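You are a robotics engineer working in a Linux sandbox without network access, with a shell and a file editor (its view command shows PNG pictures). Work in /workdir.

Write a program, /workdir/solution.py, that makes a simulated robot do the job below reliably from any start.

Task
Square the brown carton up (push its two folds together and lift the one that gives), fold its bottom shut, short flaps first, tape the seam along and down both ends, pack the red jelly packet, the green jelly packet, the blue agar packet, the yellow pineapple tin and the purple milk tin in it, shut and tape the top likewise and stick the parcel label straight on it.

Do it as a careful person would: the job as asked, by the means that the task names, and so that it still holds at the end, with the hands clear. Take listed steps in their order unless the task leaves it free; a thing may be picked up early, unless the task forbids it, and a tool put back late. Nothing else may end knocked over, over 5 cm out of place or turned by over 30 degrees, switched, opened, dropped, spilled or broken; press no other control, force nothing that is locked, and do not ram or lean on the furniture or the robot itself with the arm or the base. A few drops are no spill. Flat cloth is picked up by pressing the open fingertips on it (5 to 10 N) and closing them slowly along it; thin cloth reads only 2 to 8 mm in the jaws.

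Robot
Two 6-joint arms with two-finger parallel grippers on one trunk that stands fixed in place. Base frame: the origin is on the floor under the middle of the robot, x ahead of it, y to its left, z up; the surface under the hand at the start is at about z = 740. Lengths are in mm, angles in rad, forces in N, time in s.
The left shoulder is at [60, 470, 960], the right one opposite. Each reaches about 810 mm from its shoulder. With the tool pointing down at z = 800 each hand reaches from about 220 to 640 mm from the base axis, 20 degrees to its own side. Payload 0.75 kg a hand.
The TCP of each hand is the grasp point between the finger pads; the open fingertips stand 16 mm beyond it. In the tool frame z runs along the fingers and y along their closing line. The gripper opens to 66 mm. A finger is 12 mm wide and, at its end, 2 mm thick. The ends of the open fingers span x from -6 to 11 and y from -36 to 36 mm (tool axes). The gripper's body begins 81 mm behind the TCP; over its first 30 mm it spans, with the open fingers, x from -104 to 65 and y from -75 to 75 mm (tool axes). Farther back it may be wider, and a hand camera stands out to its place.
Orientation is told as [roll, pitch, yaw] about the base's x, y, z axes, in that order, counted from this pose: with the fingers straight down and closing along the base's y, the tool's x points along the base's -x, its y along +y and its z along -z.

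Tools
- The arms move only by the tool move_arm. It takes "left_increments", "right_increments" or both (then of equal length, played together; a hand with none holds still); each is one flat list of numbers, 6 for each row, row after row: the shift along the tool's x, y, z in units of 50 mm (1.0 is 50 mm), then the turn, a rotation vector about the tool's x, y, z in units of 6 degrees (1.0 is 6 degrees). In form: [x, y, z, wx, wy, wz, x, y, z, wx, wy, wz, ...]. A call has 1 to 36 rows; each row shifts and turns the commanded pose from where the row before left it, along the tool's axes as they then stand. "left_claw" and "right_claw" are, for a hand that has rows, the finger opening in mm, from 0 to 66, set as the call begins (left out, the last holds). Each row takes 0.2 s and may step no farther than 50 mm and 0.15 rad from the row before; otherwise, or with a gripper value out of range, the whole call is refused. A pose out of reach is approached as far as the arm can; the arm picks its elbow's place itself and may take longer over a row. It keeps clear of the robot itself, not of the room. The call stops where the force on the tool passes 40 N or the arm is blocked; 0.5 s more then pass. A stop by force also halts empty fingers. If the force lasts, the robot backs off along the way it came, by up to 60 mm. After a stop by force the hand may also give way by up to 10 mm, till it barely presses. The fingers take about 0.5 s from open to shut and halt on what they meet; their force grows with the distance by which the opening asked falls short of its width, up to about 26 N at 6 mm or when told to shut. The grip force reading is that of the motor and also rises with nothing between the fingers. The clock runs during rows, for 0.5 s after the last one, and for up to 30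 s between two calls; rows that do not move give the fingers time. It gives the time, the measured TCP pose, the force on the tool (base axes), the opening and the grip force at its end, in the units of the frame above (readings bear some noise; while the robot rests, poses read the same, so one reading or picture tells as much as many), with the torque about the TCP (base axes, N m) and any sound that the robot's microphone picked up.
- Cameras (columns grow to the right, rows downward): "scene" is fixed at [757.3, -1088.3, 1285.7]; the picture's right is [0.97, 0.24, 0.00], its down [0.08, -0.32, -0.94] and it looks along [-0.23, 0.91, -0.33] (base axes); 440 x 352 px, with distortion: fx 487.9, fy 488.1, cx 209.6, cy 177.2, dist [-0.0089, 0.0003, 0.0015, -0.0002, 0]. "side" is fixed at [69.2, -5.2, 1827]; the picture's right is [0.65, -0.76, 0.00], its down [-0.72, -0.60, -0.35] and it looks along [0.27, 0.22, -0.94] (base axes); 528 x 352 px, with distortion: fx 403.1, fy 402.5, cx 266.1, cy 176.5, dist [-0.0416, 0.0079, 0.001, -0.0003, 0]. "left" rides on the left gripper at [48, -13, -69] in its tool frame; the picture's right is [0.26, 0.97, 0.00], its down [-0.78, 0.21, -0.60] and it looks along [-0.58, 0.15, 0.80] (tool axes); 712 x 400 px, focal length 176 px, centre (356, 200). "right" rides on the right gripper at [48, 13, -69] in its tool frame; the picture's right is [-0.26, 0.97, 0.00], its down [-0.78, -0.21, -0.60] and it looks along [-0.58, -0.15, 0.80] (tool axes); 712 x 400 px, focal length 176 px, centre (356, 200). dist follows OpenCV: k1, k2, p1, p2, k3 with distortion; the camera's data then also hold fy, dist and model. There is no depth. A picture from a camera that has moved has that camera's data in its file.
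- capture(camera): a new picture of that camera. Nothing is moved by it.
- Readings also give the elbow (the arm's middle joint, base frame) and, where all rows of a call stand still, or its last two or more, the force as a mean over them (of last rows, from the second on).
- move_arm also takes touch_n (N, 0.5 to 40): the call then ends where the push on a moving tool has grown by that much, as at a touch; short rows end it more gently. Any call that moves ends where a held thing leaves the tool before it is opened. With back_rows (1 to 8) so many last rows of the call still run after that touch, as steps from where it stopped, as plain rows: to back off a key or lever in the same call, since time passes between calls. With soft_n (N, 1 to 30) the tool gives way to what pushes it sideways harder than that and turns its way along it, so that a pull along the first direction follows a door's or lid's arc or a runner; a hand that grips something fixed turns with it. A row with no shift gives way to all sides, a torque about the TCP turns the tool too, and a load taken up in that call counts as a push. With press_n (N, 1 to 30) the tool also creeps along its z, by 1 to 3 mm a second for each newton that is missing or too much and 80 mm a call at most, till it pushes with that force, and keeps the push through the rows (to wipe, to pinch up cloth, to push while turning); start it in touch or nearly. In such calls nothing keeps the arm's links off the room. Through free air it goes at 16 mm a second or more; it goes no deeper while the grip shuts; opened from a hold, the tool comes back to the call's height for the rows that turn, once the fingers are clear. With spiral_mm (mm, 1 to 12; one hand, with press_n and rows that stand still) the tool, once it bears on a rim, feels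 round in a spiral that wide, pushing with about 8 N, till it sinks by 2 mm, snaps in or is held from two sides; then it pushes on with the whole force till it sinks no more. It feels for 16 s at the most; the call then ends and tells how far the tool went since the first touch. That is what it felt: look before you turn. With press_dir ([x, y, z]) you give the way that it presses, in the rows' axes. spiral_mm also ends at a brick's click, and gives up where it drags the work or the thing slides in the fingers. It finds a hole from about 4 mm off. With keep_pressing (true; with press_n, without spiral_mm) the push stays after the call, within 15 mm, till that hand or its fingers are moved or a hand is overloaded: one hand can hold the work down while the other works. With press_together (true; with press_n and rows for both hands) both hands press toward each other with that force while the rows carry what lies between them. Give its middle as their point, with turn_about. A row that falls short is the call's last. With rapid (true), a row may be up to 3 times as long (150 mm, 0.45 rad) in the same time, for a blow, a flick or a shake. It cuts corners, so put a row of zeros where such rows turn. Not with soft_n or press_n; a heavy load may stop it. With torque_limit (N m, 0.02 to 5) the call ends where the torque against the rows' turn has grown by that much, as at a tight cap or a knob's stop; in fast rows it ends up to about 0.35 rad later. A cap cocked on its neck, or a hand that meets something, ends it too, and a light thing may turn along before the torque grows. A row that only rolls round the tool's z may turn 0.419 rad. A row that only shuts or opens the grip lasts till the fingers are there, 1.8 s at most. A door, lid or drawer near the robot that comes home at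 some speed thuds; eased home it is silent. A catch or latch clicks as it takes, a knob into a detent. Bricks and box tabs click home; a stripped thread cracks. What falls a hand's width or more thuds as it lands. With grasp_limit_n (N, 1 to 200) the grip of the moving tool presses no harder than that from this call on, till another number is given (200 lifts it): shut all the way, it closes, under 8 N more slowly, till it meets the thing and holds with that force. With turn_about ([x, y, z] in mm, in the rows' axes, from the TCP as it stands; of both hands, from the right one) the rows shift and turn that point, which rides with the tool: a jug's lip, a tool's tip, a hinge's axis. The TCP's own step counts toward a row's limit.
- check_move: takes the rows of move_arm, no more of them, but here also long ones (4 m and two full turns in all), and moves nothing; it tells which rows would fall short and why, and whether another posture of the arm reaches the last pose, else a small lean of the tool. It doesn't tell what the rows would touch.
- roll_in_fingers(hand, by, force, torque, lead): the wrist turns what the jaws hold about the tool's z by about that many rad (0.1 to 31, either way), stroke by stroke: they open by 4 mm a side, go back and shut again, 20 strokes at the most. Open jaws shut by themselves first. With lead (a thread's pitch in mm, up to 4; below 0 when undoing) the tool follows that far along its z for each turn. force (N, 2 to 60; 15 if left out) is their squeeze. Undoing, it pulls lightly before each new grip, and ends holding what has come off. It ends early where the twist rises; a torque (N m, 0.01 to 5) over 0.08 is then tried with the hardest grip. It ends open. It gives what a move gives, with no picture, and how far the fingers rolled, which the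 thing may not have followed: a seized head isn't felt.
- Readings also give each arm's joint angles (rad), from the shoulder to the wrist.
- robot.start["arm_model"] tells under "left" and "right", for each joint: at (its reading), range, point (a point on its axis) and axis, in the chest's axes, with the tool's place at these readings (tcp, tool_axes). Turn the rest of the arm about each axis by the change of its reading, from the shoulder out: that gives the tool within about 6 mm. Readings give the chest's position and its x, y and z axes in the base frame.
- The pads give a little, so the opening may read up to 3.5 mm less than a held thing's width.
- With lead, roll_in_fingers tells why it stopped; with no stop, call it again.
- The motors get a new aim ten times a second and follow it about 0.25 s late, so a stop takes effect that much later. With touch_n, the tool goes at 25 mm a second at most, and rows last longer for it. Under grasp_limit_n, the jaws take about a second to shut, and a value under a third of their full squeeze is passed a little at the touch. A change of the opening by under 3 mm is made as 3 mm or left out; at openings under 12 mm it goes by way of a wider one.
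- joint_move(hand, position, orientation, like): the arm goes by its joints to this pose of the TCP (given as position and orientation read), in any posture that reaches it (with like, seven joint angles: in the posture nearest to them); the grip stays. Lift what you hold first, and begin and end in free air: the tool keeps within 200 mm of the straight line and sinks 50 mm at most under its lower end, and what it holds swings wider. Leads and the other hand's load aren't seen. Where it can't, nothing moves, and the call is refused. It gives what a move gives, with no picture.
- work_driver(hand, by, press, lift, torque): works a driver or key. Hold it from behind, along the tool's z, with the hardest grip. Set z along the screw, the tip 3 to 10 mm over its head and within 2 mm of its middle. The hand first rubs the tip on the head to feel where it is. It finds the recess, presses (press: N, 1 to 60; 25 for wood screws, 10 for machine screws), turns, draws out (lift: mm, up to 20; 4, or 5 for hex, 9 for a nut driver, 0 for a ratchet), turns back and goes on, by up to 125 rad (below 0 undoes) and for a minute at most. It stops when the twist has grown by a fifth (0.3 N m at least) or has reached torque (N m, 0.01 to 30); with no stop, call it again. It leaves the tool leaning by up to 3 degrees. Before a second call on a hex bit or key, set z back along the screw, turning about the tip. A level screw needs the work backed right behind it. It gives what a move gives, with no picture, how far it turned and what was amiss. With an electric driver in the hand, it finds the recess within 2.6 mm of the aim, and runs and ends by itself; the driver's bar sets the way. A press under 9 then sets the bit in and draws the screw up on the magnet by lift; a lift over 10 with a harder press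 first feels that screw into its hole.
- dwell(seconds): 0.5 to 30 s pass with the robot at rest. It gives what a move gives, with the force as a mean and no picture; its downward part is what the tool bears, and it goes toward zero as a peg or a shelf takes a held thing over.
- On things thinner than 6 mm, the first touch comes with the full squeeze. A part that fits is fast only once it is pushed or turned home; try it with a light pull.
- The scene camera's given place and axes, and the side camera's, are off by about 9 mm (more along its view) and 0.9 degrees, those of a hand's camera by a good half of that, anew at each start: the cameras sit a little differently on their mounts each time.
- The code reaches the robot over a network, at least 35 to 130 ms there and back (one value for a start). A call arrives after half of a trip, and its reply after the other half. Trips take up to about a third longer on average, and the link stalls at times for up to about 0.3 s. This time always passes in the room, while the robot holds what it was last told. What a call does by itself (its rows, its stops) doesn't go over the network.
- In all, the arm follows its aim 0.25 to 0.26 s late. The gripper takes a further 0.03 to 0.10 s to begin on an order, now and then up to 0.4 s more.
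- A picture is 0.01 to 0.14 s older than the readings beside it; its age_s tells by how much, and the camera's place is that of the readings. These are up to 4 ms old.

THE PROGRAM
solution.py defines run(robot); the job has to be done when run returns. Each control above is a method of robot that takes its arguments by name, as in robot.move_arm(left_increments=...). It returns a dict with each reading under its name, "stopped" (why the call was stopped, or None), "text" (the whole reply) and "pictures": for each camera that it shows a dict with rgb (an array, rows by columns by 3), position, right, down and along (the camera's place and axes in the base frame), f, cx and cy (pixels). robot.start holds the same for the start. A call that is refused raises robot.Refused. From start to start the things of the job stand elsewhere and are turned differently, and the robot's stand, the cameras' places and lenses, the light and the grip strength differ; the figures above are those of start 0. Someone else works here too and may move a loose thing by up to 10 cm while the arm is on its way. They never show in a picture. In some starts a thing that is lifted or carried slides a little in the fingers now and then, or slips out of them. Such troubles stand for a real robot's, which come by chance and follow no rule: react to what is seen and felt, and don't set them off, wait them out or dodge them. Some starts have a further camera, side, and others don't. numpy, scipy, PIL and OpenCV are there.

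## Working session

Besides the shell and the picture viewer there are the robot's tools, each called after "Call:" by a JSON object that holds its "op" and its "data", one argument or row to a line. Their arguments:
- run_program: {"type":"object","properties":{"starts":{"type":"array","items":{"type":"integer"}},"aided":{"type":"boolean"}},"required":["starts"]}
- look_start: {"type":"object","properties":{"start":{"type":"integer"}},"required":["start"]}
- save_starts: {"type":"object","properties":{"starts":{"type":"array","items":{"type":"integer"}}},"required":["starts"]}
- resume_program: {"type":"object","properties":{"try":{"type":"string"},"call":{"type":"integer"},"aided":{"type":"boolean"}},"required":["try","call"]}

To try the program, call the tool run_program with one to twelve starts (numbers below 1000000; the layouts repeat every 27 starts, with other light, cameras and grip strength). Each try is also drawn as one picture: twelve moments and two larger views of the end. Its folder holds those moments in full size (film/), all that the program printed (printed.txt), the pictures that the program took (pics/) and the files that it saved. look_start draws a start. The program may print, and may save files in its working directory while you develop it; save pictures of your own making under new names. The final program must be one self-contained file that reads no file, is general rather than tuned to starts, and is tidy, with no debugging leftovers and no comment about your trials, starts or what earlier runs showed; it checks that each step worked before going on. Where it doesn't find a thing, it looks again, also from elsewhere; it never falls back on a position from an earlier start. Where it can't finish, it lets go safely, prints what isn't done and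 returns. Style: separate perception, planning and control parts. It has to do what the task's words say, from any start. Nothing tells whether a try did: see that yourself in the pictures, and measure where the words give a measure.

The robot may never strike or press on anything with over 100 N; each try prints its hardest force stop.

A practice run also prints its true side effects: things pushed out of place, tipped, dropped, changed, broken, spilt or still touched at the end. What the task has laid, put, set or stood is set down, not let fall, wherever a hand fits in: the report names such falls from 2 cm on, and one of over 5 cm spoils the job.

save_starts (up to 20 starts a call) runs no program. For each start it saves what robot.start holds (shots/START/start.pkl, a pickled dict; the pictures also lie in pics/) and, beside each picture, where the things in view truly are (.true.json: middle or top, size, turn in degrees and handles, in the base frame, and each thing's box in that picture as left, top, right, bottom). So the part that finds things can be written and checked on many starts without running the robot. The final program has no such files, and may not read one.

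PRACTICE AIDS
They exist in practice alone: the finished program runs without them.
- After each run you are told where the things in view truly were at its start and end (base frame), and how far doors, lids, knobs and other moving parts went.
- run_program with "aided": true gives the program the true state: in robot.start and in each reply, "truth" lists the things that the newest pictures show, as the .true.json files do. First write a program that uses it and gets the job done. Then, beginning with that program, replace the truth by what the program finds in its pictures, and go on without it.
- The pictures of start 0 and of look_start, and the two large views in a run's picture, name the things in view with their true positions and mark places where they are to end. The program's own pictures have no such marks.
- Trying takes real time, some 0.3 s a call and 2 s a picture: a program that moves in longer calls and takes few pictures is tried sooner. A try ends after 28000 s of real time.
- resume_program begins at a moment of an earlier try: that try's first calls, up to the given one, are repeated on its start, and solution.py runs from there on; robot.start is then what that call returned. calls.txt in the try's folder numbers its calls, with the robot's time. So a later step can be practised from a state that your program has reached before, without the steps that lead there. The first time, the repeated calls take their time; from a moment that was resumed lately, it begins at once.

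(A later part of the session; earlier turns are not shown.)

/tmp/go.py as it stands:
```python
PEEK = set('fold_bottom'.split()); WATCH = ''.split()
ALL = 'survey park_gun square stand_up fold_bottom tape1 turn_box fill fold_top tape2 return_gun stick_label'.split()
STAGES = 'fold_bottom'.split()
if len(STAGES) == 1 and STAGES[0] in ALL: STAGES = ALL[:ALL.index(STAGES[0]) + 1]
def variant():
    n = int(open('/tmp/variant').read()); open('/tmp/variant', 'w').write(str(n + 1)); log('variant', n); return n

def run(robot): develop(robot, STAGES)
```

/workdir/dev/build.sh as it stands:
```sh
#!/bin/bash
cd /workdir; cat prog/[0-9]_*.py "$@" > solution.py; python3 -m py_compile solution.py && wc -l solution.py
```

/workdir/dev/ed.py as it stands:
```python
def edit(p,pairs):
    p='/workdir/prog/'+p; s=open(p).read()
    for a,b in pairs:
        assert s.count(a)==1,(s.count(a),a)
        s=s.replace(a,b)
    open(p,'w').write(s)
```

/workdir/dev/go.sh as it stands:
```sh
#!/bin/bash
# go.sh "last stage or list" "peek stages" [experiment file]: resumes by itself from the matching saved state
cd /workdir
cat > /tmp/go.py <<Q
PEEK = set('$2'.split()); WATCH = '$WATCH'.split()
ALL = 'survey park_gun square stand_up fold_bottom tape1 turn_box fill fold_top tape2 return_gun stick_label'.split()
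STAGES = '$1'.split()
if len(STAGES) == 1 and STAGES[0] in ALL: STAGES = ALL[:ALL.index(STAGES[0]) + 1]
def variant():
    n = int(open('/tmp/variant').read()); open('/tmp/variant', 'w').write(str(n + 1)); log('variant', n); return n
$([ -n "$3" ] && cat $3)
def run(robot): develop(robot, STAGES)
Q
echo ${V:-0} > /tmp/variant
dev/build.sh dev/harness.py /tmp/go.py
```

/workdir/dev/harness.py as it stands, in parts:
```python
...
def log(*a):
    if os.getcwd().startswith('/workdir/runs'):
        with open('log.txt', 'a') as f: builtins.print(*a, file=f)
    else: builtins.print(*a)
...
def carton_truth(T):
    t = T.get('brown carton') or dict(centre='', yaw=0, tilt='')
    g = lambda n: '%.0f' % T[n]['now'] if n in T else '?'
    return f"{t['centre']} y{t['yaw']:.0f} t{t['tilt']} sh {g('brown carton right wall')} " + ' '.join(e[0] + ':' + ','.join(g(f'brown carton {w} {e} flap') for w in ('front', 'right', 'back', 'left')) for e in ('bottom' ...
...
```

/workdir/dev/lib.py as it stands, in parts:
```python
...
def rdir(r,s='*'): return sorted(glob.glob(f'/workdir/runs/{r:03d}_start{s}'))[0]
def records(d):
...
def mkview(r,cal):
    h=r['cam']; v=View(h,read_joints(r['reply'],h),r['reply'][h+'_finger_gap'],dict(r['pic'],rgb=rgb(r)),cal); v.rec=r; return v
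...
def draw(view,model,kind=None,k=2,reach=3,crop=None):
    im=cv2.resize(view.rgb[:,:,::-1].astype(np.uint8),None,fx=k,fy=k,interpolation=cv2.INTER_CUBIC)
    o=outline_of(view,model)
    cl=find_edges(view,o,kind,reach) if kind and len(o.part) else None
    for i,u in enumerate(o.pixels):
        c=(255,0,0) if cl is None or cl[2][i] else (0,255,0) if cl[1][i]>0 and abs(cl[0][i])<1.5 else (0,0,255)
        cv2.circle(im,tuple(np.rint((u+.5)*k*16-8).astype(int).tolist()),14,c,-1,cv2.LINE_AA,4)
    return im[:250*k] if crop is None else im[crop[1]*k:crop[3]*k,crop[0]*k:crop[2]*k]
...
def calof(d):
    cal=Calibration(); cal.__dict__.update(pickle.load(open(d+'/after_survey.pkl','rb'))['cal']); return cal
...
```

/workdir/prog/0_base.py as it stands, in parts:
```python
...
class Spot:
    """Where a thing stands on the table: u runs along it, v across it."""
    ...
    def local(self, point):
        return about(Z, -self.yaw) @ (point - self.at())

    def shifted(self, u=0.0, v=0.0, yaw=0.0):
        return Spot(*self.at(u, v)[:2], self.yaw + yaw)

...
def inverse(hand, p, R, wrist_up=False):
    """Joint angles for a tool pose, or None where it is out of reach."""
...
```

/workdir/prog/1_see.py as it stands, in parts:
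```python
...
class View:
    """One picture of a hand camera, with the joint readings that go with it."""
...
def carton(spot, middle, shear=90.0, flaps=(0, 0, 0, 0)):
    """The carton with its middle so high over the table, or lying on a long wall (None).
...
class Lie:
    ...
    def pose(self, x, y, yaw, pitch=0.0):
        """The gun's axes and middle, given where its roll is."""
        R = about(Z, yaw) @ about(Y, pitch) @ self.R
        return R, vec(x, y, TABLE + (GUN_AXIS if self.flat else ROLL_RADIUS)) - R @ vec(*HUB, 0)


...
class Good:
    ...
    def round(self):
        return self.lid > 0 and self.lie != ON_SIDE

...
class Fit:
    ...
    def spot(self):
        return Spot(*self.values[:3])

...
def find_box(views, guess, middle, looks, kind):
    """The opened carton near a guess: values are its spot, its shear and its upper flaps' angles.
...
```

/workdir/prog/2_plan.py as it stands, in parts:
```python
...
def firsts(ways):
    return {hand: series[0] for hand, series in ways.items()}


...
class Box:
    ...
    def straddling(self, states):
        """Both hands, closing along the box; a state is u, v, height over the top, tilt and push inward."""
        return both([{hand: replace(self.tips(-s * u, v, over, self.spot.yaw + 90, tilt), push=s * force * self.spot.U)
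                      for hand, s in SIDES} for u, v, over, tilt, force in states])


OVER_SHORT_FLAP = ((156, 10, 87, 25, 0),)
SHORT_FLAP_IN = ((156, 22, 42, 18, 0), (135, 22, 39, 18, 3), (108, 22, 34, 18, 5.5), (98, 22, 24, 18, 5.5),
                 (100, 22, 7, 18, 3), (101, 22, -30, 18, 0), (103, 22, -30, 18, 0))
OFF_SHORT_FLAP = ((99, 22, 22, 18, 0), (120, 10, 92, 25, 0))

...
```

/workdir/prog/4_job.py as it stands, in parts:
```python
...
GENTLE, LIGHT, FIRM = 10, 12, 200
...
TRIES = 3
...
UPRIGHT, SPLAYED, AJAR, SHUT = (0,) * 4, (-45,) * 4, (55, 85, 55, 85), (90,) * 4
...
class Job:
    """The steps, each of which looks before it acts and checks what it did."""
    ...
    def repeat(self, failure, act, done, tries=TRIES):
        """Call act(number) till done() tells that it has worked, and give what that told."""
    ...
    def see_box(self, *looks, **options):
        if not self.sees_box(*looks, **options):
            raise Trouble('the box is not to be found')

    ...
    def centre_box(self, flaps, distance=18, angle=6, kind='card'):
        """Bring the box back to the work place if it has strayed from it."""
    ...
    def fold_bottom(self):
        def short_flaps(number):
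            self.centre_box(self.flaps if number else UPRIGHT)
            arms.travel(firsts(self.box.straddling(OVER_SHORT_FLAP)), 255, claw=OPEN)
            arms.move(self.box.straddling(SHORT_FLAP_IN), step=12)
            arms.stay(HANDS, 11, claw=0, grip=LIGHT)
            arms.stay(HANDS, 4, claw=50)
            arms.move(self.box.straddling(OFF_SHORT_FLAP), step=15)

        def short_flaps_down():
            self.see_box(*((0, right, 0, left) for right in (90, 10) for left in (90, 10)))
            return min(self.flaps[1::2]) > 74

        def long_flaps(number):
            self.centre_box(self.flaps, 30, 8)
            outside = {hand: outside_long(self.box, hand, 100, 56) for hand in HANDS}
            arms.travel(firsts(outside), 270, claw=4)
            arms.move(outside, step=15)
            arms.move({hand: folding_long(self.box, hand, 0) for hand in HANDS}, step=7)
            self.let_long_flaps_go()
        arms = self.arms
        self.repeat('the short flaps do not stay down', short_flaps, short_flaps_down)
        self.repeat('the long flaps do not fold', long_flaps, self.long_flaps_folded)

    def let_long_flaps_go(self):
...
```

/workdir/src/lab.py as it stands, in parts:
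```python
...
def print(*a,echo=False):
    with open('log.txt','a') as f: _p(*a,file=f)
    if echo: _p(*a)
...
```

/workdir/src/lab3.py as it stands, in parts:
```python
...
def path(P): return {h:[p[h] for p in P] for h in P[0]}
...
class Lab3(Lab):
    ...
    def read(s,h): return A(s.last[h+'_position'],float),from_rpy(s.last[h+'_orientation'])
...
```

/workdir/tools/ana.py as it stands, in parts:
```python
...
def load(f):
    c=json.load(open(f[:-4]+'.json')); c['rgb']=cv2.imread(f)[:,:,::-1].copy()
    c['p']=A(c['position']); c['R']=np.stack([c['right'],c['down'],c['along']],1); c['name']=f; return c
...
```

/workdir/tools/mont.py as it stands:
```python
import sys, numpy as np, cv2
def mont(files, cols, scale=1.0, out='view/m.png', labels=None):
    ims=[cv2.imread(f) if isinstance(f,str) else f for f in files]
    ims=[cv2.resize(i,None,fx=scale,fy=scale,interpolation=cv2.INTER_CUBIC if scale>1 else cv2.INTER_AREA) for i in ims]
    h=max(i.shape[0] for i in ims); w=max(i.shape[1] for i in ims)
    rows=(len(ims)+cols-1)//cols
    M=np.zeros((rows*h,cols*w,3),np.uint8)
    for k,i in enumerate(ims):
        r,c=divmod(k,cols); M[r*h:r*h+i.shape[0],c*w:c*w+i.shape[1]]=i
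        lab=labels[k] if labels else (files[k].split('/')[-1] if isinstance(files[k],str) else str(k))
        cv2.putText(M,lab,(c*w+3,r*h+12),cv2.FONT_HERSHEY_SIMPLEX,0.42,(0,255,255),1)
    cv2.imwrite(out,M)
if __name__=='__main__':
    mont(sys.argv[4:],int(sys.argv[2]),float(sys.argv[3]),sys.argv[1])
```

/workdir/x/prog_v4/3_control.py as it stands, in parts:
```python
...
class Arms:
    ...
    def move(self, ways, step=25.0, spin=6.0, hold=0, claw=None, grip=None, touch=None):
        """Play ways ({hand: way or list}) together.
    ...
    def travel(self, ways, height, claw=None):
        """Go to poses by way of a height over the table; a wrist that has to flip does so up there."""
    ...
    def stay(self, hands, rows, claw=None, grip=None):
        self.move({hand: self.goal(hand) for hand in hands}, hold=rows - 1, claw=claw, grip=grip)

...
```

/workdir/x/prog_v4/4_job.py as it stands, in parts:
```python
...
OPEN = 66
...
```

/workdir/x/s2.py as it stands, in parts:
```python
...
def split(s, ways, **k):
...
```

```bash
cd /workdir && cat runs/145_start1033/pics/124_left.json; echo; grep -n "class View" -A48 prog/1_see.py; grep -n "^def find_box" -B42 -A22 prog/1_see.py
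```

```text
{"position": [329.6, 185.6, 1135.4], "right": [0.8578, 0.4998, -0.1203], "down": [0.2864, -0.2705, 0.9191], "along": [0.4268, -0.8229, -0.3751], "f": 175.8, "cx": 356.0, "cy": 200.0, "age_s": 0.039}
28:class View:
29-    """One picture of a hand camera, with the joint readings that go with it."""
30-
31-    def __init__(self, hand, q, gap, picture, calibration):
32-        self.hand, self.q, self.calibration = hand, q, calibration
33-        self.rgb = np.asarray(picture['rgb'], np.uint8)
34-        self.f, self.centre = picture['f'], vec(picture['cx'], picture['cy']) - 0.5
35-        read = forward(hand, q)
36-        axes = np.column_stack([picture['right'], picture['down'], picture['along']])
37-        self.mount_p = read.R.T @ (vec(*picture['position']) - read.p)
38-        self.mount_R = read.R.T @ Rotation.from_matrix(axes).as_matrix()
39-        self.free = np.ones(self.rgb.shape[:2], np.uint8)
40-        for outline in FINGERS_OPEN if gap > 63 else FINGERS_ANY:
41-            cv2.fillPoly(self.free, [np.array(outline, np.int32)], 0)
42-        if hand == 'right':
43-            self.free = self.free[:, ::-1].copy()
44-        self.maps = {}
45-        self.place()
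46-
47-    def place(self):
48-        values = self.calibration.values[self.hand]
49-        self.tool = forward(self.hand, self.q + values[:6])
50-        self.p = self.tool.p + self.tool.R @ (self.mount_p + values[6:9])
51-        self.R = self.tool.R @ turn(values[9:]) @ self.mount_R
52-
53-    def twist_by_calibration(self):
54-        return np.hstack([self.tool.jacobian(self.p), np.kron(np.eye(2), self.tool.R)])
55-
56-    def project(self, points):
57-        """Pixels of points; what lies behind the camera lands far outside the picture."""
58-        seen = (points - self.p) @ self.R
59-        depth = seen[..., 2:]
60-        return np.where(depth > 10, self.centre + self.f * seen[..., :2] / np.maximum(depth, 10), -1e4)
61-
62-    def rays(self, pixels):
63-        return np.c_[(pixels - self.centre) / self.f, np.ones(len(pixels))] @ self.R.T
64-
65-    def shows(self, pixels):
66-        height, width = self.free.shape
67-        column, row = np.rint(np.clip(pixels, -1, 9999)).astype(int).T
68-        inside = (column > 0) & (row > 0) & (column < width - 1) & (row < height - 1)
69-        return (inside & (self.free[row * inside, column * inside] > 0)).T
70-
71-    def tones(self):
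72-        """For each pixel: log(red / green), log(green / blue) and the brightness."""
73-        red, green, blue = cv2.split(cv2.GaussianBlur(self.rgb.astype(np.float32), (0, 0), 0.8) + 3)
74-        return np.log(red / green), np.log(green / blue), np.maximum(np.maximum(red, green), blue)
75-
76-    def colour(self, kind):
686-                       (2, 2, 1, 1), 'taped card', (3, 3))
687-            options.append((handle.match * roll.match, lie, lie.pose(*handle.values)))
688-    return max(options, key=lambda option: option[0])[1:]
689-
690-
691-def coloured_at(views, kind, point, radius):
692-    """What share of a level ring round a point has the colour."""
693-    ring = np.array([point + radius * vec(cos(a), sin(a), 0) for a in range(0, 360, 20)])
694-    values = np.concatenate([value[shown] for value, shown in (view.colour_at(kind, ring) for view in views)])
695-    return (values > 0.5).mean() if len(values) else 0.0
696-
697-
698-def find_hold(views, tool):
699-    found = best_fit(views, lambda v: Hold(*v).model(tool), [astuple(USUAL_HOLD)], (8, 10, 10), 'gun',
700-                     (20, 12, 8, 5, 3, 3), 0.5)
701-    return found and Hold(*found.values)
702-
703-
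704-def calibrate(views, calibration):
705-    """Fit the arms' and the cameras' errors to the flat carton; gives its spot, or None."""
706-    for hand in HANDS:
707-        calibration.values[hand][:] = 0
708-    for view in views:
709-        view.place()
710-    for hand in HANDS:
711-        calibration.tint[hand], calibration.light[hand] = measure_tint([v for v in views if v.hand == hand])
712-    for spot in SOUGHT_CARTON.guess(views)[:1]:
713-        found = fit(views, lambda v: SOUGHT_CARTON.build(Spot(*v)), astuple(spot), (30, 30, 10),
714-                    'card', (30, 24, 16, 10, 6, 4, 3, 3), calibration=calibration)
715-        if found.match > 0.75:
716-            return found.spot
717-    return None
718-
719-
720-def find_lying(views, near, shear):
721-    """The carton on a long wall: values are that wall's spot and the shear."""
722-    guesses = [(*astuple(near), guess) for guess in (shear, 80, 55, 25)]
723-    guesses += [(*astuple(spot), 2) for spot in SOUGHT_CARTON.guess(views, near)[:1]]
724-    return best_fit(views, lambda v: carton(Spot(*v[:3]), None, v[3]), guesses, (20, 20, 10, 15), 'card',
725-                    (24, 16, 10, 6, 4, 3), 0.7)
726-
727-
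728:def find_box(views, guess, middle, looks, kind):
729-    """The opened carton near a guess: values are its spot, its shear and its upper flaps' angles.
730-
731-    looks are the ways in which those flaps may stand.
732-    """
733-    def build(v):
734-        return carton(Spot(*v[:3]), middle, v[3], v[4:])
735-
736-    def search(spots, least):
737-        return best_fit(views, build, [(*astuple(spot), 90, *flaps) for spot in spots for flaps in looks],
738-                        (20, 20, 10, 8, *[12] * 4), kind, (24, 16, 10, 6, 4, 3), least)
739-    around = [guess.shifted(50 * cos(a), 50 * sin(a), 15 * cos(3 * a)) for a in range(0, 360, 60)]
740-    return search([guess], 0.76) or search([guess.shifted(yaw=a) for a in (0, -20, 20)] + around, 0.66)
741-
742-
743-# ---- Telling whether a step has worked -------------------------------------------------
744-
745-def shows_in_box(views, good, spot):
746-    """Whether a solid patch of the good's colour lies within the box's walls."""
747-    cells = np.array([[spot.at(u, v, FLOOR + good.height) for u in range(-100, 101, 4)] for v in range(-70, 71, 4)])
748-    patches = (((value > 0.7) & shown).astype(np.uint8) for value, shown in
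749-               (view.colour_at(good.kind, cells) for view in views))
750-    return any(cv2.morphologyEx(patch, cv2.MORPH_OPEN, np.ones((3, 3), np.uint8)).sum() > 28 for patch in patches)
```

```bash
cd /workdir && grep -n "^def best_fit" -B95 -A30 prog/1_see.py
```

```text
482-                first = n + 12 * HANDS.index(view.hand)
483-                J[:, first:first + 12] = by_camera @ view.twist_by_calibration()
484-            systems.append((J * prior, by_camera * VIEW_SPREAD, shift, clear))
485-        gone = np.r_[values - start, *calibration.values.values()] if calibration else values - start
486-        change, covariance, errors = solve_robustly(systems, gone / prior, max(0.6, reach / 5))
487-        change *= prior
488-        values += change[:n]
489-        if calibration:
490-            for i, hand in enumerate(HANDS):
491-                calibration.values[hand] += change[n + 12 * i:n + 12 * i + 12]
492-            for view in views:
493-                view.place()
494-    found = int((errors < 1.5).sum())
495-    return Fit(values, (np.sqrt(np.diag(covariance)) * prior)[:n], found / max(seen, 1), found)
496-
497-
498-def solve_robustly(systems, gone, scale):
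499-    """Least squares that lets strays go and lets each camera lie a little off its place."""
500-    errors = [np.zeros(len(system[2])) for system in systems]
501-    for width in (8 * scale, 3 * scale, 1.5 * scale, scale, scale):
502-        H, g, kept = np.eye(len(gone)), -gone, []
503-        for (J, C, shift, clear), error in zip(systems, errors):
504-            weight = clear / (1 + (error / width) ** 2) ** 2 / (1.3 * scale) ** 2
505-            Jw, Cw = J.T * weight, C.T * weight
506-            own = np.linalg.solve(Cw @ C + np.eye(6), Cw)
507-            H = H + Jw @ J - Jw @ C @ (own @ J)
508-            g = g + Jw @ shift - Jw @ C @ (own @ shift)
509-            kept.append(own)
510-        change = np.linalg.solve(H, g)
511-        errors = [left - C @ (own @ left) for (J, C, shift, _), own in zip(systems, kept)
512-                  for left in [shift - J @ change]]
513-    errors = [np.where(system[3] > 0, np.abs(error), 99) for system, error in zip(systems, errors)]
514-    return change, np.linalg.inv(H), np.concatenate(errors + [[]])
515-
516-
517-# ---- Finding things --------------------------------------------------------------------
518-
519-CELL, SEARCH_RADIUS = 2.0, 160.0
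520-
521-
522-def on_table(x, y):
523-    return (x > TABLE_EDGE - 10) & (np.abs(y) < 700)
524-
525-
526-def plan_of(views, kind, height, near=None):
527-    """The colour on a level plane, from -0.5 to 0.5, and 0 where no view shows it."""
528-    reach = SEARCH_RADIUS + 180
529-    xs, ys = ((200, 760), (-760, 760)) if near is None else ((c - reach, c + reach) for c in (near.x, near.y))
530-    x, y = np.meshgrid(np.arange(*xs, CELL), np.arange(*ys, CELL))
531-    points = np.stack([x, y, np.full_like(x, TABLE + height)], -1)
532-    total, weights = np.zeros((2, *x.shape))
533-    for view in views:
534-        value, shown = view.colour_at(kind, points)
535-        weight = shown * max(view.p[2] - TABLE - height, 1) ** 1.5 / np.linalg.norm(points - view.p, axis=-1) ** 2.5
536-        total += (value - 0.5) * weight
537-        weights += weight
538-    return points, (total / np.maximum(weights, 1e-12)).astype(np.float32)
539-
540-
541-def footprint(model):
542-    """A model at the origin, seen from above, as a pattern: plus inside, minus around it."""
543-    coloured = [piece for piece in model if piece[0].coloured]
544-    size = max(np.linalg.norm((shape.points @ R.T + p)[:, :2], axis=1).max() for shape, R, p in coloured)
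545-    steps = CELL * np.arange(-(size // CELL) - 8, size // CELL + 9)
546-    x, y = np.meshgrid(steps, steps)
547-    rays = np.c_[x.ravel(), y.ravel(), np.full(x.size, -1e5)]
548-    inside = (depth_of(coloured, Z * (TABLE + 1e5), rays) < np.inf).reshape(x.shape).astype(np.uint8)
549-    around = cv2.dilate(inside, cv2.getStructuringElement(cv2.MORPH_ELLIPSE, (15, 15))) - inside
550-    return (inside / inside.sum() - around / around.sum()).astype(np.float32)
551-
552-
553-def likely_spots(views, build, kind, height, near=None, yaws=range(-180, 180, 10), avoid=None):
554-    """Where the model's footprint fits the colour best: up to three spots, the likeliest first."""
555-    points, plan = plan_of(views, kind, height, near)
556-    pattern = footprint(build(Spot(0, 0, 0)))
557-    middle = (len(pattern) // 2,) * 2
558-    scores = np.array([cv2.filter2D(plan, -1, cv2.warpAffine(pattern, cv2.getRotationMatrix2D(middle, -yaw, 1),
559-                                                             pattern.shape), borderType=cv2.BORDER_CONSTANT)
560-                       for yaw in yaws])
561-    best = scores.max(0) * on_table(points[..., 0], points[..., 1])
562-
563-    def within(spot, radius):
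564-        return np.hypot(points[..., 0] - spot.x, points[..., 1] - spot.y) < radius
565-    if near:
566-        best[~within(near, SEARCH_RADIUS)] = 0
567-    if avoid:
568-        best[within(avoid, 170)] = 0
569-    spots, least = [], max(0.15, 0.6 * best.max())
570-    while len(spots) < 3 and best.max() > least:
571-        cell = np.unravel_index(best.argmax(), best.shape)
572-        spots.append(Spot(*points[cell][:2], yaws[scores[:, cell[0], cell[1]].argmax()]))
573-        best[within(spots[-1], 30)] = 0
574-    return spots
575-
576-
577:def best_fit(views, build, guesses, spread, kind, reaches=(12, 8, 5, 3, 3), least=0.6):
578-    """The best of the fits that begin at these guesses, or None where none is convincing."""
579-    fits = [fit(views, build, guess, spread, kind, reaches) for guess in guesses]
580-    fits = [f for f in fits if f.match >= least and f.count >= 20 and f.spread[:2].max() < 4]
581-    return max(fits, key=lambda f: f.merit, default=None)
582-
583-
584-@dataclass(frozen=True)
585-class Sought:
586-    """A thing on the table: its model at a spot, its colour and the height of its top."""
587-    build: Callable
588-    kind: str
589-    height: float
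590-    yaws: range = range(-90, 90, 6)
591-
592-    def guess(self, views, near=None, avoid=None):
593-        return likely_spots(views, self.build, self.kind, self.height, near, self.yaws, avoid)
594-
595-    def find(self, views, near):
596-        found = best_fit(views, lambda v: self.build(Spot(*v)), map(astuple, self.guess(views, near)),
597-                         (10, 10, 10), self.kind, (7, 5, 3, 3))
598-        return found and found.spot
599-
600-
601-def sought_gun(flipped):
602-    return Sought(lambda spot: lying_gun(spot, flipped), 'gun', GUN_AXIS + 15)
603-
604-
605-def sought_good(good):
606-    return Sought(partial(standing, good.shapes()), good.colour, good.height, range(-180, 0, 180 if good.round else 10))
607-
```

```bash
cd /workdir && cat >> dev/lib.py <<'E'
def clean_view(d,name,cal,ref):
    """A view from a clean run's picture; ref is a harness record of the same camera (for the mount)."""
    j=json.load(open(f'{d}/pics/{name}.json')); h=name.split('_')[1]; rv=mkview(ref,cal)
    A=Rotation.from_matrix(np.column_stack([j['right'],j['down'],j['along']])).as_matrix(); R=A@rv.mount_R.T
    q=inverse(h,np.array(j['position'])-R@rv.mount_p,R)
    return View(h,q,66,dict(j,rgb=cv2.imread(f'{d}/pics/{name}.png')[:,:,::-1].copy()),cal)
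E
cat > /tmp/k.py <<'E'
exec(open('/workdir/dev/lib.py').read())
ims=[]
for s in (1032,1033):
    hd=rdir(146,s); cal=calof(hd); recs=records(hd); ref={h:[r for r in recs if r['cam']==h][-1] for h in HANDS}
    vs=[clean_view(rdir(145,s),n,cal,ref[n.split('_')[1]]) for n in ('124_left','125_right')]
    build=lambda v: carton(Spot(*v[:3]),STANDING,v[3],v[4:])
    for r in (90,60,10):
        for l in (90,60,10):
            f=fit(vs,build,(*astuple(WORK),90,0,r,0,l),(20,20,10,8,12,12,12,12),'card',(24,16,10,6,4,3))
            print(s,r,l,np.round(f.values),round(f.match,2),f.count,round(f.merit,1),np.round(f.spread[4:],1))
    f=find_box(vs,WORK,STANDING,[(0,r,0,l) for r in (90,10) for l in (90,10)],'card'); print('chosen',np.round(f.values))
    ims+=[draw(v,build(f.values),'card',3,crop=(200,0,520,200)) for v in vs]
cv2.imwrite('/workdir/view/a.png',np.vstack([np.hstack(ims[:2]),np.hstack(ims[2:])]))
E
python3 /tmp/k.py
```

```text
1032 90 90 [397.   6. -48.  87.  -2.  92.  -0.  96.] 0.93 343 3.0 [0.3 1.5 0.3 1.2]
1032 90 60 [397.   6. -48.  87.  -2.  92.  -0.  61.] 0.96 328 3.1 [ 0.3  1.5  0.3 11.4]
1032 90 10 [397.   6. -48.  87.  -2.  91.  -0.  17.] 0.92 288 2.8 [0.3 1.4 0.3 0.8]
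1032 60 90 [397.   6. -48.  87.  -2.  55.  -0.  96.] 0.92 363 3.0 [0.3 4.9 0.3 0.9]
1032 60 60 [397.   6. -48.  87.  -2.  57.  -0.  61.] 0.96 348 3.1 [ 0.3  6.9  0.3 11.4]
1032 60 10 [397.   6. -48.  87.  -2.  54.  -0.  17.] 0.94 317 3.0 [0.3 4.9 0.3 0.8]
1032 10 90 [397.   6. -47.  87.  -2.  14.   0.  96.] 0.83 296 2.6 [0.3 2.9 0.3 1. ]
1032 10 60 [398.   6. -47.  87.  -2.  13.   0.  61.] 0.87 283 2.7 [ 0.3  1.7  0.3 11.4]
1032 10 10 [397.   6. -47.  87.  -2.  13.   0.  17.] 0.83 248 2.5 [0.3 1.8 0.3 0.8]
chosen [397.   6. -48.  87.  -2.  92.  -0.  96.]
1033 90 90 [409.   2. -46.  88.  -1.  94.  -1.  99.] 0.82 361 2.7 [ 0.3 10.7  0.3  0.5]
1033 90 60 [410.   2. -46.  87.  -1.  94.  -1.  64.] 0.85 348 2.7 [ 0.3 10.7  0.3 11.3]
1033 90 10 [409.   2. -46.  88.  -1.  94.  -1.  12.] 0.8 324 2.6 [ 0.3 10.7  0.2  0.6]
1033 60 90 [410.   2. -46.  87.  -1.  58.  -1.  99.] 0.83 387 2.7 [0.3 5.  0.3 0.6]
1033 60 60 [410.   2. -46.  87.  -1.  58.  -1.  64.] 0.86 371 2.8 [ 0.3  7.1  0.3 11.2]
1033 60 10 [409.   1. -46.  88.  -1.  57.  -1.  27.] 0.84 338 2.7 [0.3 5.  0.3 0.8]
1033 10 90 [410.   2. -46.  87.  -1.   7.  -1. 100.] 0.76 326 2.4 [0.3 1.  0.3 0.6]
1033 10 60 [410.   2. -46.  87.  -1.   7.  -1.  64.] 0.79 314 2.5 [ 0.3  1.   0.3 11.3]
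1033 10 10 [409.   2. -46.  88.  -1.   7.  -1.  12.] 0.73 283 2.3 [0.3 1.  0.3 0.6]
chosen [409.   2. -46.  88.  -1.  94.  -1.  99.]
```

View /workdir/view/a.png

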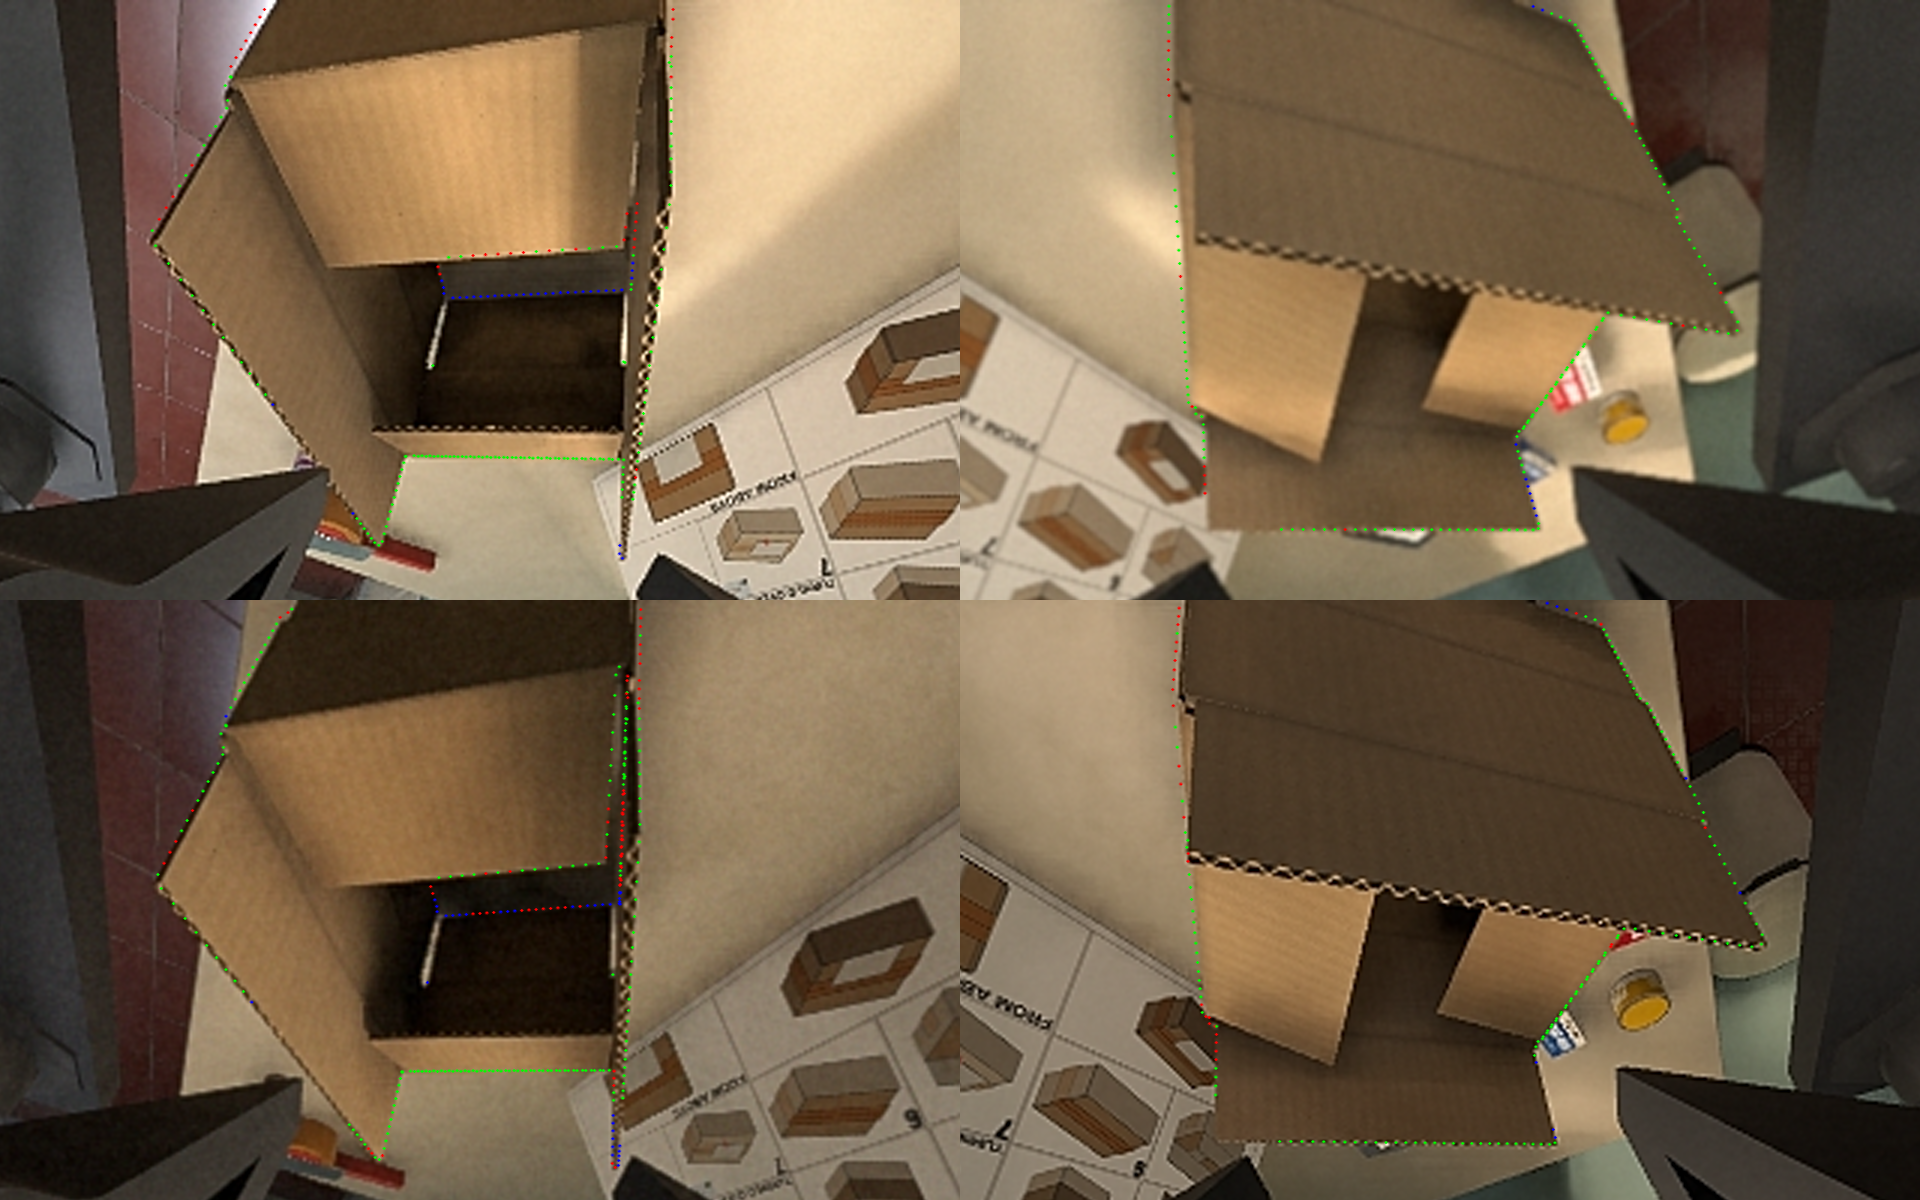

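Call:
{"op": "resume_program", "data": {
  "try": "147_start1032",
  "call": 95,
  "aided": true
}}

```text
start 1032: the program ran to its end; ended at 202 s after 3 calls; force stops 0; side effects: pc carton right is still touched; pc carton left bottom is still touched; pc carton right bottom is still touched; pc carton front bottom is still touched; picture: runs/150_start1032/film.png
truly, at the start (base frame, mm): brown carton middle [436.0, 23.0, 742.0], turned -77.0 degrees; red jelly packet middle [348.0, 277.0, 755.0], turned -92.0 degrees; brown carton inside top [397.0, 14.0, 818.0], turned -77.0 degrees; green jelly packet middle [415.0, 260.0, 755.0], turned -90.0 degrees; blue agar packet middle [434.0, 402.0, 752.0], turned -75.0 degrees; yellow pineapple tin middle [314.0, 392.0, 758.0], turned -85.0 degrees; purple milk tin middle [379.0, -428.0, 757.0], turned -95.0 degrees; parcel label middle [555.0, 304.0, 815.0], turned -66.0 degrees; label feeder middle [579.0, 314.0, 777.0], turned -66.0 degrees; brown carton left bottom flap middle [351.0, 34.0, 748.0], turned to 0.0 degrees (shut 90.0, open 0.0); brown carton front bottom flap middle [354.0, 4.0, 742.0], turned to 0.0 degrees (shut 90.0, open 0.0); brown carton left wall middle [429.0, 52.0, 748.0], turned to 2.0 degrees (shut 90.0, open 0.0); brown carton back bottom flap middle [387.0, -142.0, 751.0], turned to 0.0 degrees (shut 90.0, open 0.0); brown carton left top flap middle [507.0, 70.0, 748.0], turned to 0.0 degrees (shut 90.0, open 0.0); brown carton right bottom flap middle [398.0, -171.0, 744.0], turned to -0.0 degrees (shut 90.0, open 0.0); brown carton back wall middle [469.0, -124.0, 751.0], turned to 178.0 degrees (shut 90.0, open 0.0)
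truly, at the end (base frame, mm): brown carton middle [350.0, -53.0, 861.0], turned -48.0 degrees; red jelly packet middle [348.0, 277.0, 755.0], turned -92.0 degrees; brown carton inside top [407.0, -2.0, 901.0], turned -48.0 degrees; green jelly packet middle [415.0, 260.0, 755.0], turned -90.0 degrees; blue agar packet middle [434.0, 402.0, 752.0], turned -75.0 degrees; yellow pineapple tin middle [314.0, 392.0, 758.0], turned -85.0 degrees; purple milk tin middle [379.0, -428.0, 757.0], turned -95.0 degrees; parcel label middle [555.0, 304.0, 815.0], turned -66.0 degrees; brown carton right bottom flap middle [456.0, -54.0, 903.0], turned to 90.0 degrees (shut 90.0, open 0.0); brown carton left wall middle [338.0, 75.0, 861.0], turned to 87.4 degrees (shut 90.0, open 0.0); brown carton left bottom flap middle [357.0, 52.0, 880.0], turned to 127.4 degrees (shut 90.0, open 0.0); brown carton right wall middle [481.0, -84.0, 861.0], turned to 87.4 degrees (shut 90.0, open 0.0); brown carton back bottom flap middle [469.0, 45.0, 945.0], turned to -1.5 degrees (shut 90.0, open 0.0); brown carton back wall middle [468.0, 45.0, 861.0], turned to 92.6 degrees (shut 90.0, open 0.0); brown carton left top flap middle [338.0, 75.0, 781.0], turned to 0.0 degrees (shut 90.0, open 0.0); brown carton front bottom flap middle [349.0, -54.0, 945.0], turned to -1.5 degrees (shut 90.0, open 0.0)
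truly, parts that move: brown carton left bottom flap turns from 90 (shut) to 0 (open) degrees: 0 at the start, -1.9 to 127.4 on the way, 127.4 at the end; brown carton front bottom flap turns from 90 (shut) to 0 (open) degrees: 0 at the start, -1.5 to 2.4 on the way, -1.5 at the end; brown carton left wall turns from 90 (shut) to 0 (open) degrees: 2 at the start, 2 to 135 on the way, 87.4 at the end; brown carton back bottom flap turns from 90 (shut) to 0 (open) degrees: 0 at the start, -1.5 to 0.1 on the way, -1.5 at the end; brown carton left top flap turns from 90 (shut) to 0 (open) degrees: 0 at the start, 0 to 0 on the way, 0 at the end; brown carton right bottom flap turns from 90 (shut) to 0 (open) degrees: -0 at the start, -2.2 to 90 on the way, 90 at the end; brown carton back wall turns from 90 (shut) to 0 (open) degrees: 178 at the start, 45 to 178 on the way, 92.6 at the end; brown carton back top flap turns from 90 (shut) to 0 (open) degrees: 0 at the start, -0.1 to 6 on the way, 6 at the end
scene {'right bottom flap': 90, 'left wall': 87, 'left bottom flap': 127, 'right wall': 87, 'back bottom flap': -2, 'back wall': 93, 'left top flap': 0, 'front bottom flap': -2} [350.0, -53.0, 861.0] -48.0
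left {'right bottom flap': 90, 'left wall': 87, 'left bottom flap': 127, 'right wall': 87, 'back bottom flap': -2, 'back wall': 93, 'left top flap': 0, 'front bottom flap': -2} [350.0, -53.0, 861.0] -48.0
right {'right bottom flap': 90, 'left wall': 87, 'left bottom flap': 127, 'right wall': 87, 'back bottom flap': -2, 'back wall': 93, 'left top flap': 0, 'front bottom flap': -2} [350.0, -53.0, 861.0] -48.0
{'stopped': None, 'time': 201.8, 'left_position': [346.6, 91.5, 898.5], 'left_force': [7.4, -9.2, 2.7], 'left_finger_gap': 66.0, 'left_finger_force': 0.7, 'right_position': [469.9, -50.2, 919.0], 'right_force': [0.7, 5.0, 18.7], 'right_finger_gap': 65.5, 'right_finger_force': 0.1, 'chest position': [-0.2, 0.1, 960.1]}
time: 201.8
left_position: [346.6, 91.5, 898.5]
left_orientation: [-0.002, -0.298, 0.777]
left_force: [7.4, -9.2, 2.7]
left_wrist_torque: [0.13, -0.08, 0.09]
left_finger_gap: 66.0
left_finger_force: 0.7
left_joint angles: [1.042, 0.529, 0.0, 1.381, -0.298, 1.318, 1.908]
left_elbow: [161.9, 295.2, 1189.0]
right_position: [469.9, -50.2, 919.0]
right_orientation: [-0.038, -0.347, 0.836]
right_force: [0.7, 5.0, 18.7]
right_wrist_torque: [-0.39, 0.01, -0.26]
right_finger_gap: 65.5
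right_finger_force: 0.1
right_joint angles: [0.806, 0.63, 0.0, 1.145, -0.031, 1.021, -0.012]
right_elbow: [216.0, -308.
```

```bash
cd /workdir && cat > x/e_short.py <<'E'
def where(self, tag):
    R = self.arms.robot; R.capture(camera='scene'); T = R.seen
    t = T['brown carton inside top'] if 'brown carton inside top' in T else None
    c = T['brown carton']; yaw = c['yaw']; sp = Spot(*c['centre'][:2], yaw).shifted(v=76.75)
    o = []
    for h in HANDS:
        P = self.arms.pose(h); tip = P.p + P.R[:, 2] * TIP
        o.append(f"{h[0]} est{self.box.spot.local(tip) - (0, 0, self.box.top)} true u{sp.local(tip)[0]:.1f}")
    log('   W', tag, *o, 'shift', self.box.spot.local(sp.at())[:2], carton_truth(T)[-45:])
def fold_bottom(self):
    arms = self.arms
    arms.travel(firsts(self.box.straddling(OVER_SHORT_FLAP)), 255, claw=OPEN)
    for st in SHORT_FLAP_IN:
        arms.move(self.box.straddling([st]), step=12); where(self, st)
Job.fold_bottom = fold_bottom
E
dev/go.sh "stand_up fold_bottom" "" x/e_short.py
```

```text
2714 solution.py
```

Call:
{"op": "resume_program", "data": {
  "try": "146_start1032",
  "call": 93,
  "aided": true
}}

```text
start 1032: the program ran to its end; ended at 205 s after 15 calls; force stops 0; side effects: pc carton left bottom is still touched; pc carton right bottom is still touched; picture: runs/151_start1032/film.png
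truly, at the start (base frame, mm): brown carton middle [436.0, 23.0, 742.0], turned -77.0 degrees; red jelly packet middle [348.0, 277.0, 755.0], turned -92.0 degrees; brown carton inside top [397.0, 14.0, 818.0], turned -77.0 degrees; green jelly packet middle [415.0, 260.0, 755.0], turned -90.0 degrees; blue agar packet middle [434.0, 402.0, 752.0], turned -75.0 degrees; yellow pineapple tin middle [314.0, 392.0, 758.0], turned -85.0 degrees; purple milk tin middle [379.0, -428.0, 757.0], turned -95.0 degrees; parcel label middle [555.0, 304.0, 815.0], turned -66.0 degrees; label feeder middle [579.0, 314.0, 777.0], turned -66.0 degrees; brown carton left bottom flap middle [351.0, 34.0, 748.0], turned to 0.0 degrees (shut 90.0, open 0.0); brown carton front bottom flap middle [354.0, 4.0, 742.0], turned to 0.0 degrees (shut 90.0, open 0.0); brown carton left wall middle [429.0, 52.0, 748.0], turned to 2.0 degrees (shut 90.0, open 0.0); brown carton back bottom flap middle [387.0, -142.0, 751.0], turned to 0.0 degrees (shut 90.0, open 0.0); brown carton left top flap middle [507.0, 70.0, 748.0], turned to 0.0 degrees (shut 90.0, open 0.0); brown carton right bottom flap middle [398.0, -171.0, 744.0], turned to -0.0 degrees (shut 90.0, open 0.0); brown carton back wall middle [469.0, -124.0, 751.0], turned to 178.0 degrees (shut 90.0, open 0.0)
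truly, at the end (base frame, mm): brown carton middle [340.0, -46.0, 861.0], turned -49.0 degrees; red jelly packet middle [348.0, 277.0, 755.0], turned -92.0 degrees; brown carton inside top [398.0, 4.0, 901.0], turned -49.0 degrees; green jelly packet middle [415.0, 260.0, 755.0], turned -90.0 degrees; blue agar packet middle [434.0, 402.0, 752.0], turned -75.0 degrees; yellow pineapple tin middle [314.0, 392.0, 758.0], turned -85.0 degrees; purple milk tin middle [379.0, -428.0, 757.0], turned -95.0 degrees; parcel label middle [555.0, 304.0, 815.0], turned -66.0 degrees; brown carton left bottom flap middle [350.0, 57.0, 884.0], turned to 121.1 degrees (shut 90.0, open 0.0); brown carton right bottom flap middle [451.0, -54.0, 881.0], turned to 125.6 degrees (shut 90.0, open 0.0); brown carton left wall middle [330.0, 82.0, 861.0], turned to 87.4 degrees (shut 90.0, open 0.0); brown carton right wall middle [470.0, -78.0, 861.0], turned to 87.4 degrees (shut 90.0, open 0.0); brown carton left top flap middle [330.0, 82.0, 782.0], turned to 0.0 degrees (shut 90.0, open 0.0); brown carton right top flap middle [470.0, -79.0, 782.0], turned to -0.0 degrees (shut 90.0, open 0.0); brown carton back wall middle [460.0, 50.0, 861.0], turned to 92.6 degrees (shut 90.0, open 0.0); brown carton back bottom flap middle [461.0, 51.0, 945.0], turned to -1.3 degrees (shut 90.0, open 0.0)
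truly, parts that move: brown carton left bottom flap turns from 90 (shut) to 0 (open) degrees: 0 at the start, -1.5 to 121.1 on the way, 121.1 at the end; brown carton front bottom flap turns from 90 (shut) to 0 (open) degrees: 0 at the start, -1.7 to 3.3 on the way, -1.7 at the end; brown carton left wall turns from 90 (shut) to 0 (open) degrees: 2 at the start, 2 to 135 on the way, 87.4 at the end; brown carton back bottom flap turns from 90 (shut) to 0 (open) degrees: 0 at the start, -1.3 to 0.4 on the way, -1.3 at the end; brown carton left top flap turns from 90 (shut) to 0 (open) degrees: 0 at the start, 0 to 0 on the way, 0 at the end; brown carton right bottom flap turns from 90 (shut) to 0 (open) degrees: -0 at the start, -1.3 to 125.6 on the way, 125.6 at the end; brown carton back wall turns from 90 (shut) to 0 (open) degrees: 178 at the start, 45 to 178 on the way, 92.6 at the end; brown carton back top flap turns from 90 (shut) to 0 (open) degrees: 0 at the start, 0 to 0.6 on the way, 0.6 at the end
fold_bottom 108;
```

```bash
cd /workdir && grep -E " W |RESUMED" runs/151_*/log.txt | cut -c1-220
```

```text
RESUMED 146_start1032/after_stand_up.pkl 0.8
   W (156, 22, 42, 18, 0) l est[-155.8   22.5   43.3] true u-156.4 r est[159.3  21.4  41. ] true u158.7 shift [ 0.7 -3. ] , 861.0] y-48 t90 sh 90 b:1,0,0,-0 t:?,-0,?,0
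   W (135, 22, 39, 18, 3) l est[-135.2   22.    39.3] true u-135.7 r est[136.5  22.5  38.7] true u135.9 shift [ 0.7 -3. ]  861.0] y-48 t90 sh 90 b:1,16,0,16 t:?,-0,?,?
   W (108, 22, 34, 18, 5.5) l est[-108.3   21.1   35.1] true u-101.8 r est[117.8  22.2  32.7] true u124.3 shift [-6.3 -3.5]  861.0] y-48 t90 sh 87 b:1,33,0,44 t:?,-0,?,?
   W (98, 22, 24, 18, 5.5) l est[-96.4  21.9  25.3] true u-88.8 r est[102.3  22.5  23.5] true u109.9 shift [-7.8 -3.6] 861.0] y-49 t90 sh 87 b:-0,54,0,62 t:?,-0,?,?
   W (100, 22, 7, 18, 3) l est[-93.4  22.8  12.7] true u-82.9 r est[94.1 24.4 12.8] true u104.5 shift [-10.7  -2.4] 61.0] y-49 t90 sh 87 b:-2,71,-1,74 t:?,-0,?,?
   W (101, 22, -30, 18, 0) l est[-99.   24.3 -27.1] true u-89.3 r est[ 97.2  24.2 -26. ] true u106.9 shift [-10.1  -1.6] 1.0] y-49 t90 sh 87 b:?,125,-1,120 t:?,-0,?,0
   W (103, 22, -30, 18, 0) l est[-100.3   24.3  -28.7] true u-90.6 r est[ 98.   24.2 -26. ] true u107.7 shift [-10.1  -1.6] 1.0] y-49 t90 sh 87 b:?,126,-1,121 t:?,-0,?,0
```

```bash
cd /workdir && cat > /tmp/e.py <<'E'
import sys; sys.path.insert(0,'/workdir/dev')
from ed import edit
edit('2_plan.py',[("""SHORT_FLAP_IN = ((156, 22, 42, 18, 0), (135, 22, 39, 18, 3), (108, 22, 34, 18, 5.5), (98, 22, 24, 18, 5.5),
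                 (100, 22, 7, 18, 3), (101, 22, -30, 18, 0), (103, 22, -30, 18, 0))
""","""SHORT_FLAP_IN = ((156, 22, 42, 18, 0), (135, 22, 39, 18, 3), (109, 22, 34, 18, 5.5), (102, 22, 23, 18, 5),
                 (104, 22, 7, 18, 2), (104, 22, -30, 18, 0), (104, 22, -30, 18, 0))
SHORT_FLAP_DOWN = ((104, 22, 60, 18, 0), (104, 22, -30, 18, 0))
""")])
edit('4_job.py',[("""    def fold_bottom(self):
        def short_flaps(number):
            self.centre_box(self.flaps if number else UPRIGHT)
            arms.travel(firsts(self.box.straddling(OVER_SHORT_FLAP)), 255, claw=OPEN)
            arms.move(self.box.straddling(SHORT_FLAP_IN), step=12)
            arms.stay(HANDS, 11, claw=0, grip=LIGHT)
            arms.stay(HANDS, 4, claw=50)
            arms.move(self.box.straddling(OFF_SHORT_FLAP), step=15)

        def short_flaps_down():
            self.see_box(*((0, right, 0, left) for right in (90, 10) for left in (90, 10)))
            return min(self.flaps[1::2]) > 74

        def long_flaps(number):
            self.centre_box(self.flaps, 30, 8)
""","""    def crease_short_flaps(self):
        \"\"\"Push them in and pinch them against their walls, so that they stay down.\"\"\"
        def act(number):
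            nonlocal pinched
            pinched, angles = False, self.flaps[1::2]
            self.centre_box(UPRIGHT if max(angles) < 15 else self.flaps)
            arms.travel(firsts(self.box.straddling(OVER_SHORT_FLAP)), 255, claw=OPEN)
            arms.move(self.box.straddling(SHORT_FLAP_IN if min(angles) < 40 else SHORT_FLAP_DOWN), step=12, hold=1)
            if max(arms.lag(hand)[2] for hand in HANDS) < 16:
                arms.stay(HANDS, 11, claw=0, grip=LIGHT)
                pinched = max(map(arms.gap, HANDS)) < 3 * BOARD
                arms.stay(HANDS, 4, claw=50)
            arms.move(self.box.straddling(OFF_SHORT_FLAP), step=15)

        def done():
            \"\"\"The outline tells only whether a flap leans in; that it is creased has to be felt.\"\"\"
            self.see_box(*((0, right, 0, left) for right in (90, 10) for left in (90, 10)))
            return pinched and min(self.flaps[1::2]) > 45
        arms, pinched = self.arms, False
        self.repeat('the short flaps do not stay down', act, done, 2 * TRIES)

    def fold_bottom(self):
        def act(number):
            if max(self.flaps[::2]) < 20:
                self.crease_short_flaps()
            self.centre_box(self.flaps, 30, 8)
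"""),
("""        self.repeat('the short flaps do not stay down', short_flaps, short_flaps_down)
        self.repeat('the long flaps do not fold', long_flaps, self.long_flaps_folded)
""","""        self.repeat('the long flaps do not fold', act, self.long_flaps_folded, TRIES + 1)
""")])
edit('2_plan.py',[("(104, 22, 7, 18, 2), (104, 22, -30, 18, 0), (104, 22, -30, 18, 0))","(104, 22, 7, 18, 2), (104, 22, -30, 18, 0))")])
E
python3 /tmp/e.py; cat > x/e_short.py <<'E'
def where(self, tag):
    R = self.arms.robot; R.capture(camera='scene'); T = R.seen
    c = T['brown carton']; yaw = c['yaw']; sp = Spot(*c['centre'][:2], yaw).shifted(v=76.75)
    o = []
    for h in HANDS:
        P = self.arms.pose(h); tip = P.p + P.R[:, 2] * TIP
        o.append(f"{h[0]} est{self.box.spot.local(tip) - (0, 0, self.box.top)} true u{sp.local(tip)[0]:.1f}")
    log('   W', tag, *o, 'shift', self.box.spot.local(sp.at())[:2], carton_truth(T)[-45:])
_fb = Job.fold_bottom
def fold_bottom(self):
    global SHORT_FLAP_IN
    n = variant()
    if n == 0:   # too far in: provoke the jam
        SHORT_FLAP_IN = ((156, 22, 42, 18, 0), (135, 22, 39, 18, 3), (105, 22, 34, 18, 5.5), (86, 22, 24, 18, 7), (88, 22, 7, 18, 5), (101, 22, -30, 18, 0))
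    if n == 1:   # short flaps only half creased, and not noticed: the long flaps jam
        self.arms.travel(firsts(self.box.straddling(OVER_SHORT_FLAP)), 255, claw=OPEN)
        self.arms.move(self.box.straddling(SHORT_FLAP_IN[:-1] + ((104, 22, -3, 18, 0),)), step=12, hold=5)
        self.arms.move(self.box.straddling(OFF_SHORT_FLAP), step=15)
        c = Job.crease_short_flaps
        def once(s):
            Job.crease_short_flaps = c; s.see_box((0, 90, 0, 90))
        Job.crease_short_flaps = once
    _fb(self)
Job.fold_bottom = fold_bottom
E
dev/go.sh "stand_up fold_bottom" "fold_bottom" x/e_short.py
```

```text
2734 solution.py
```

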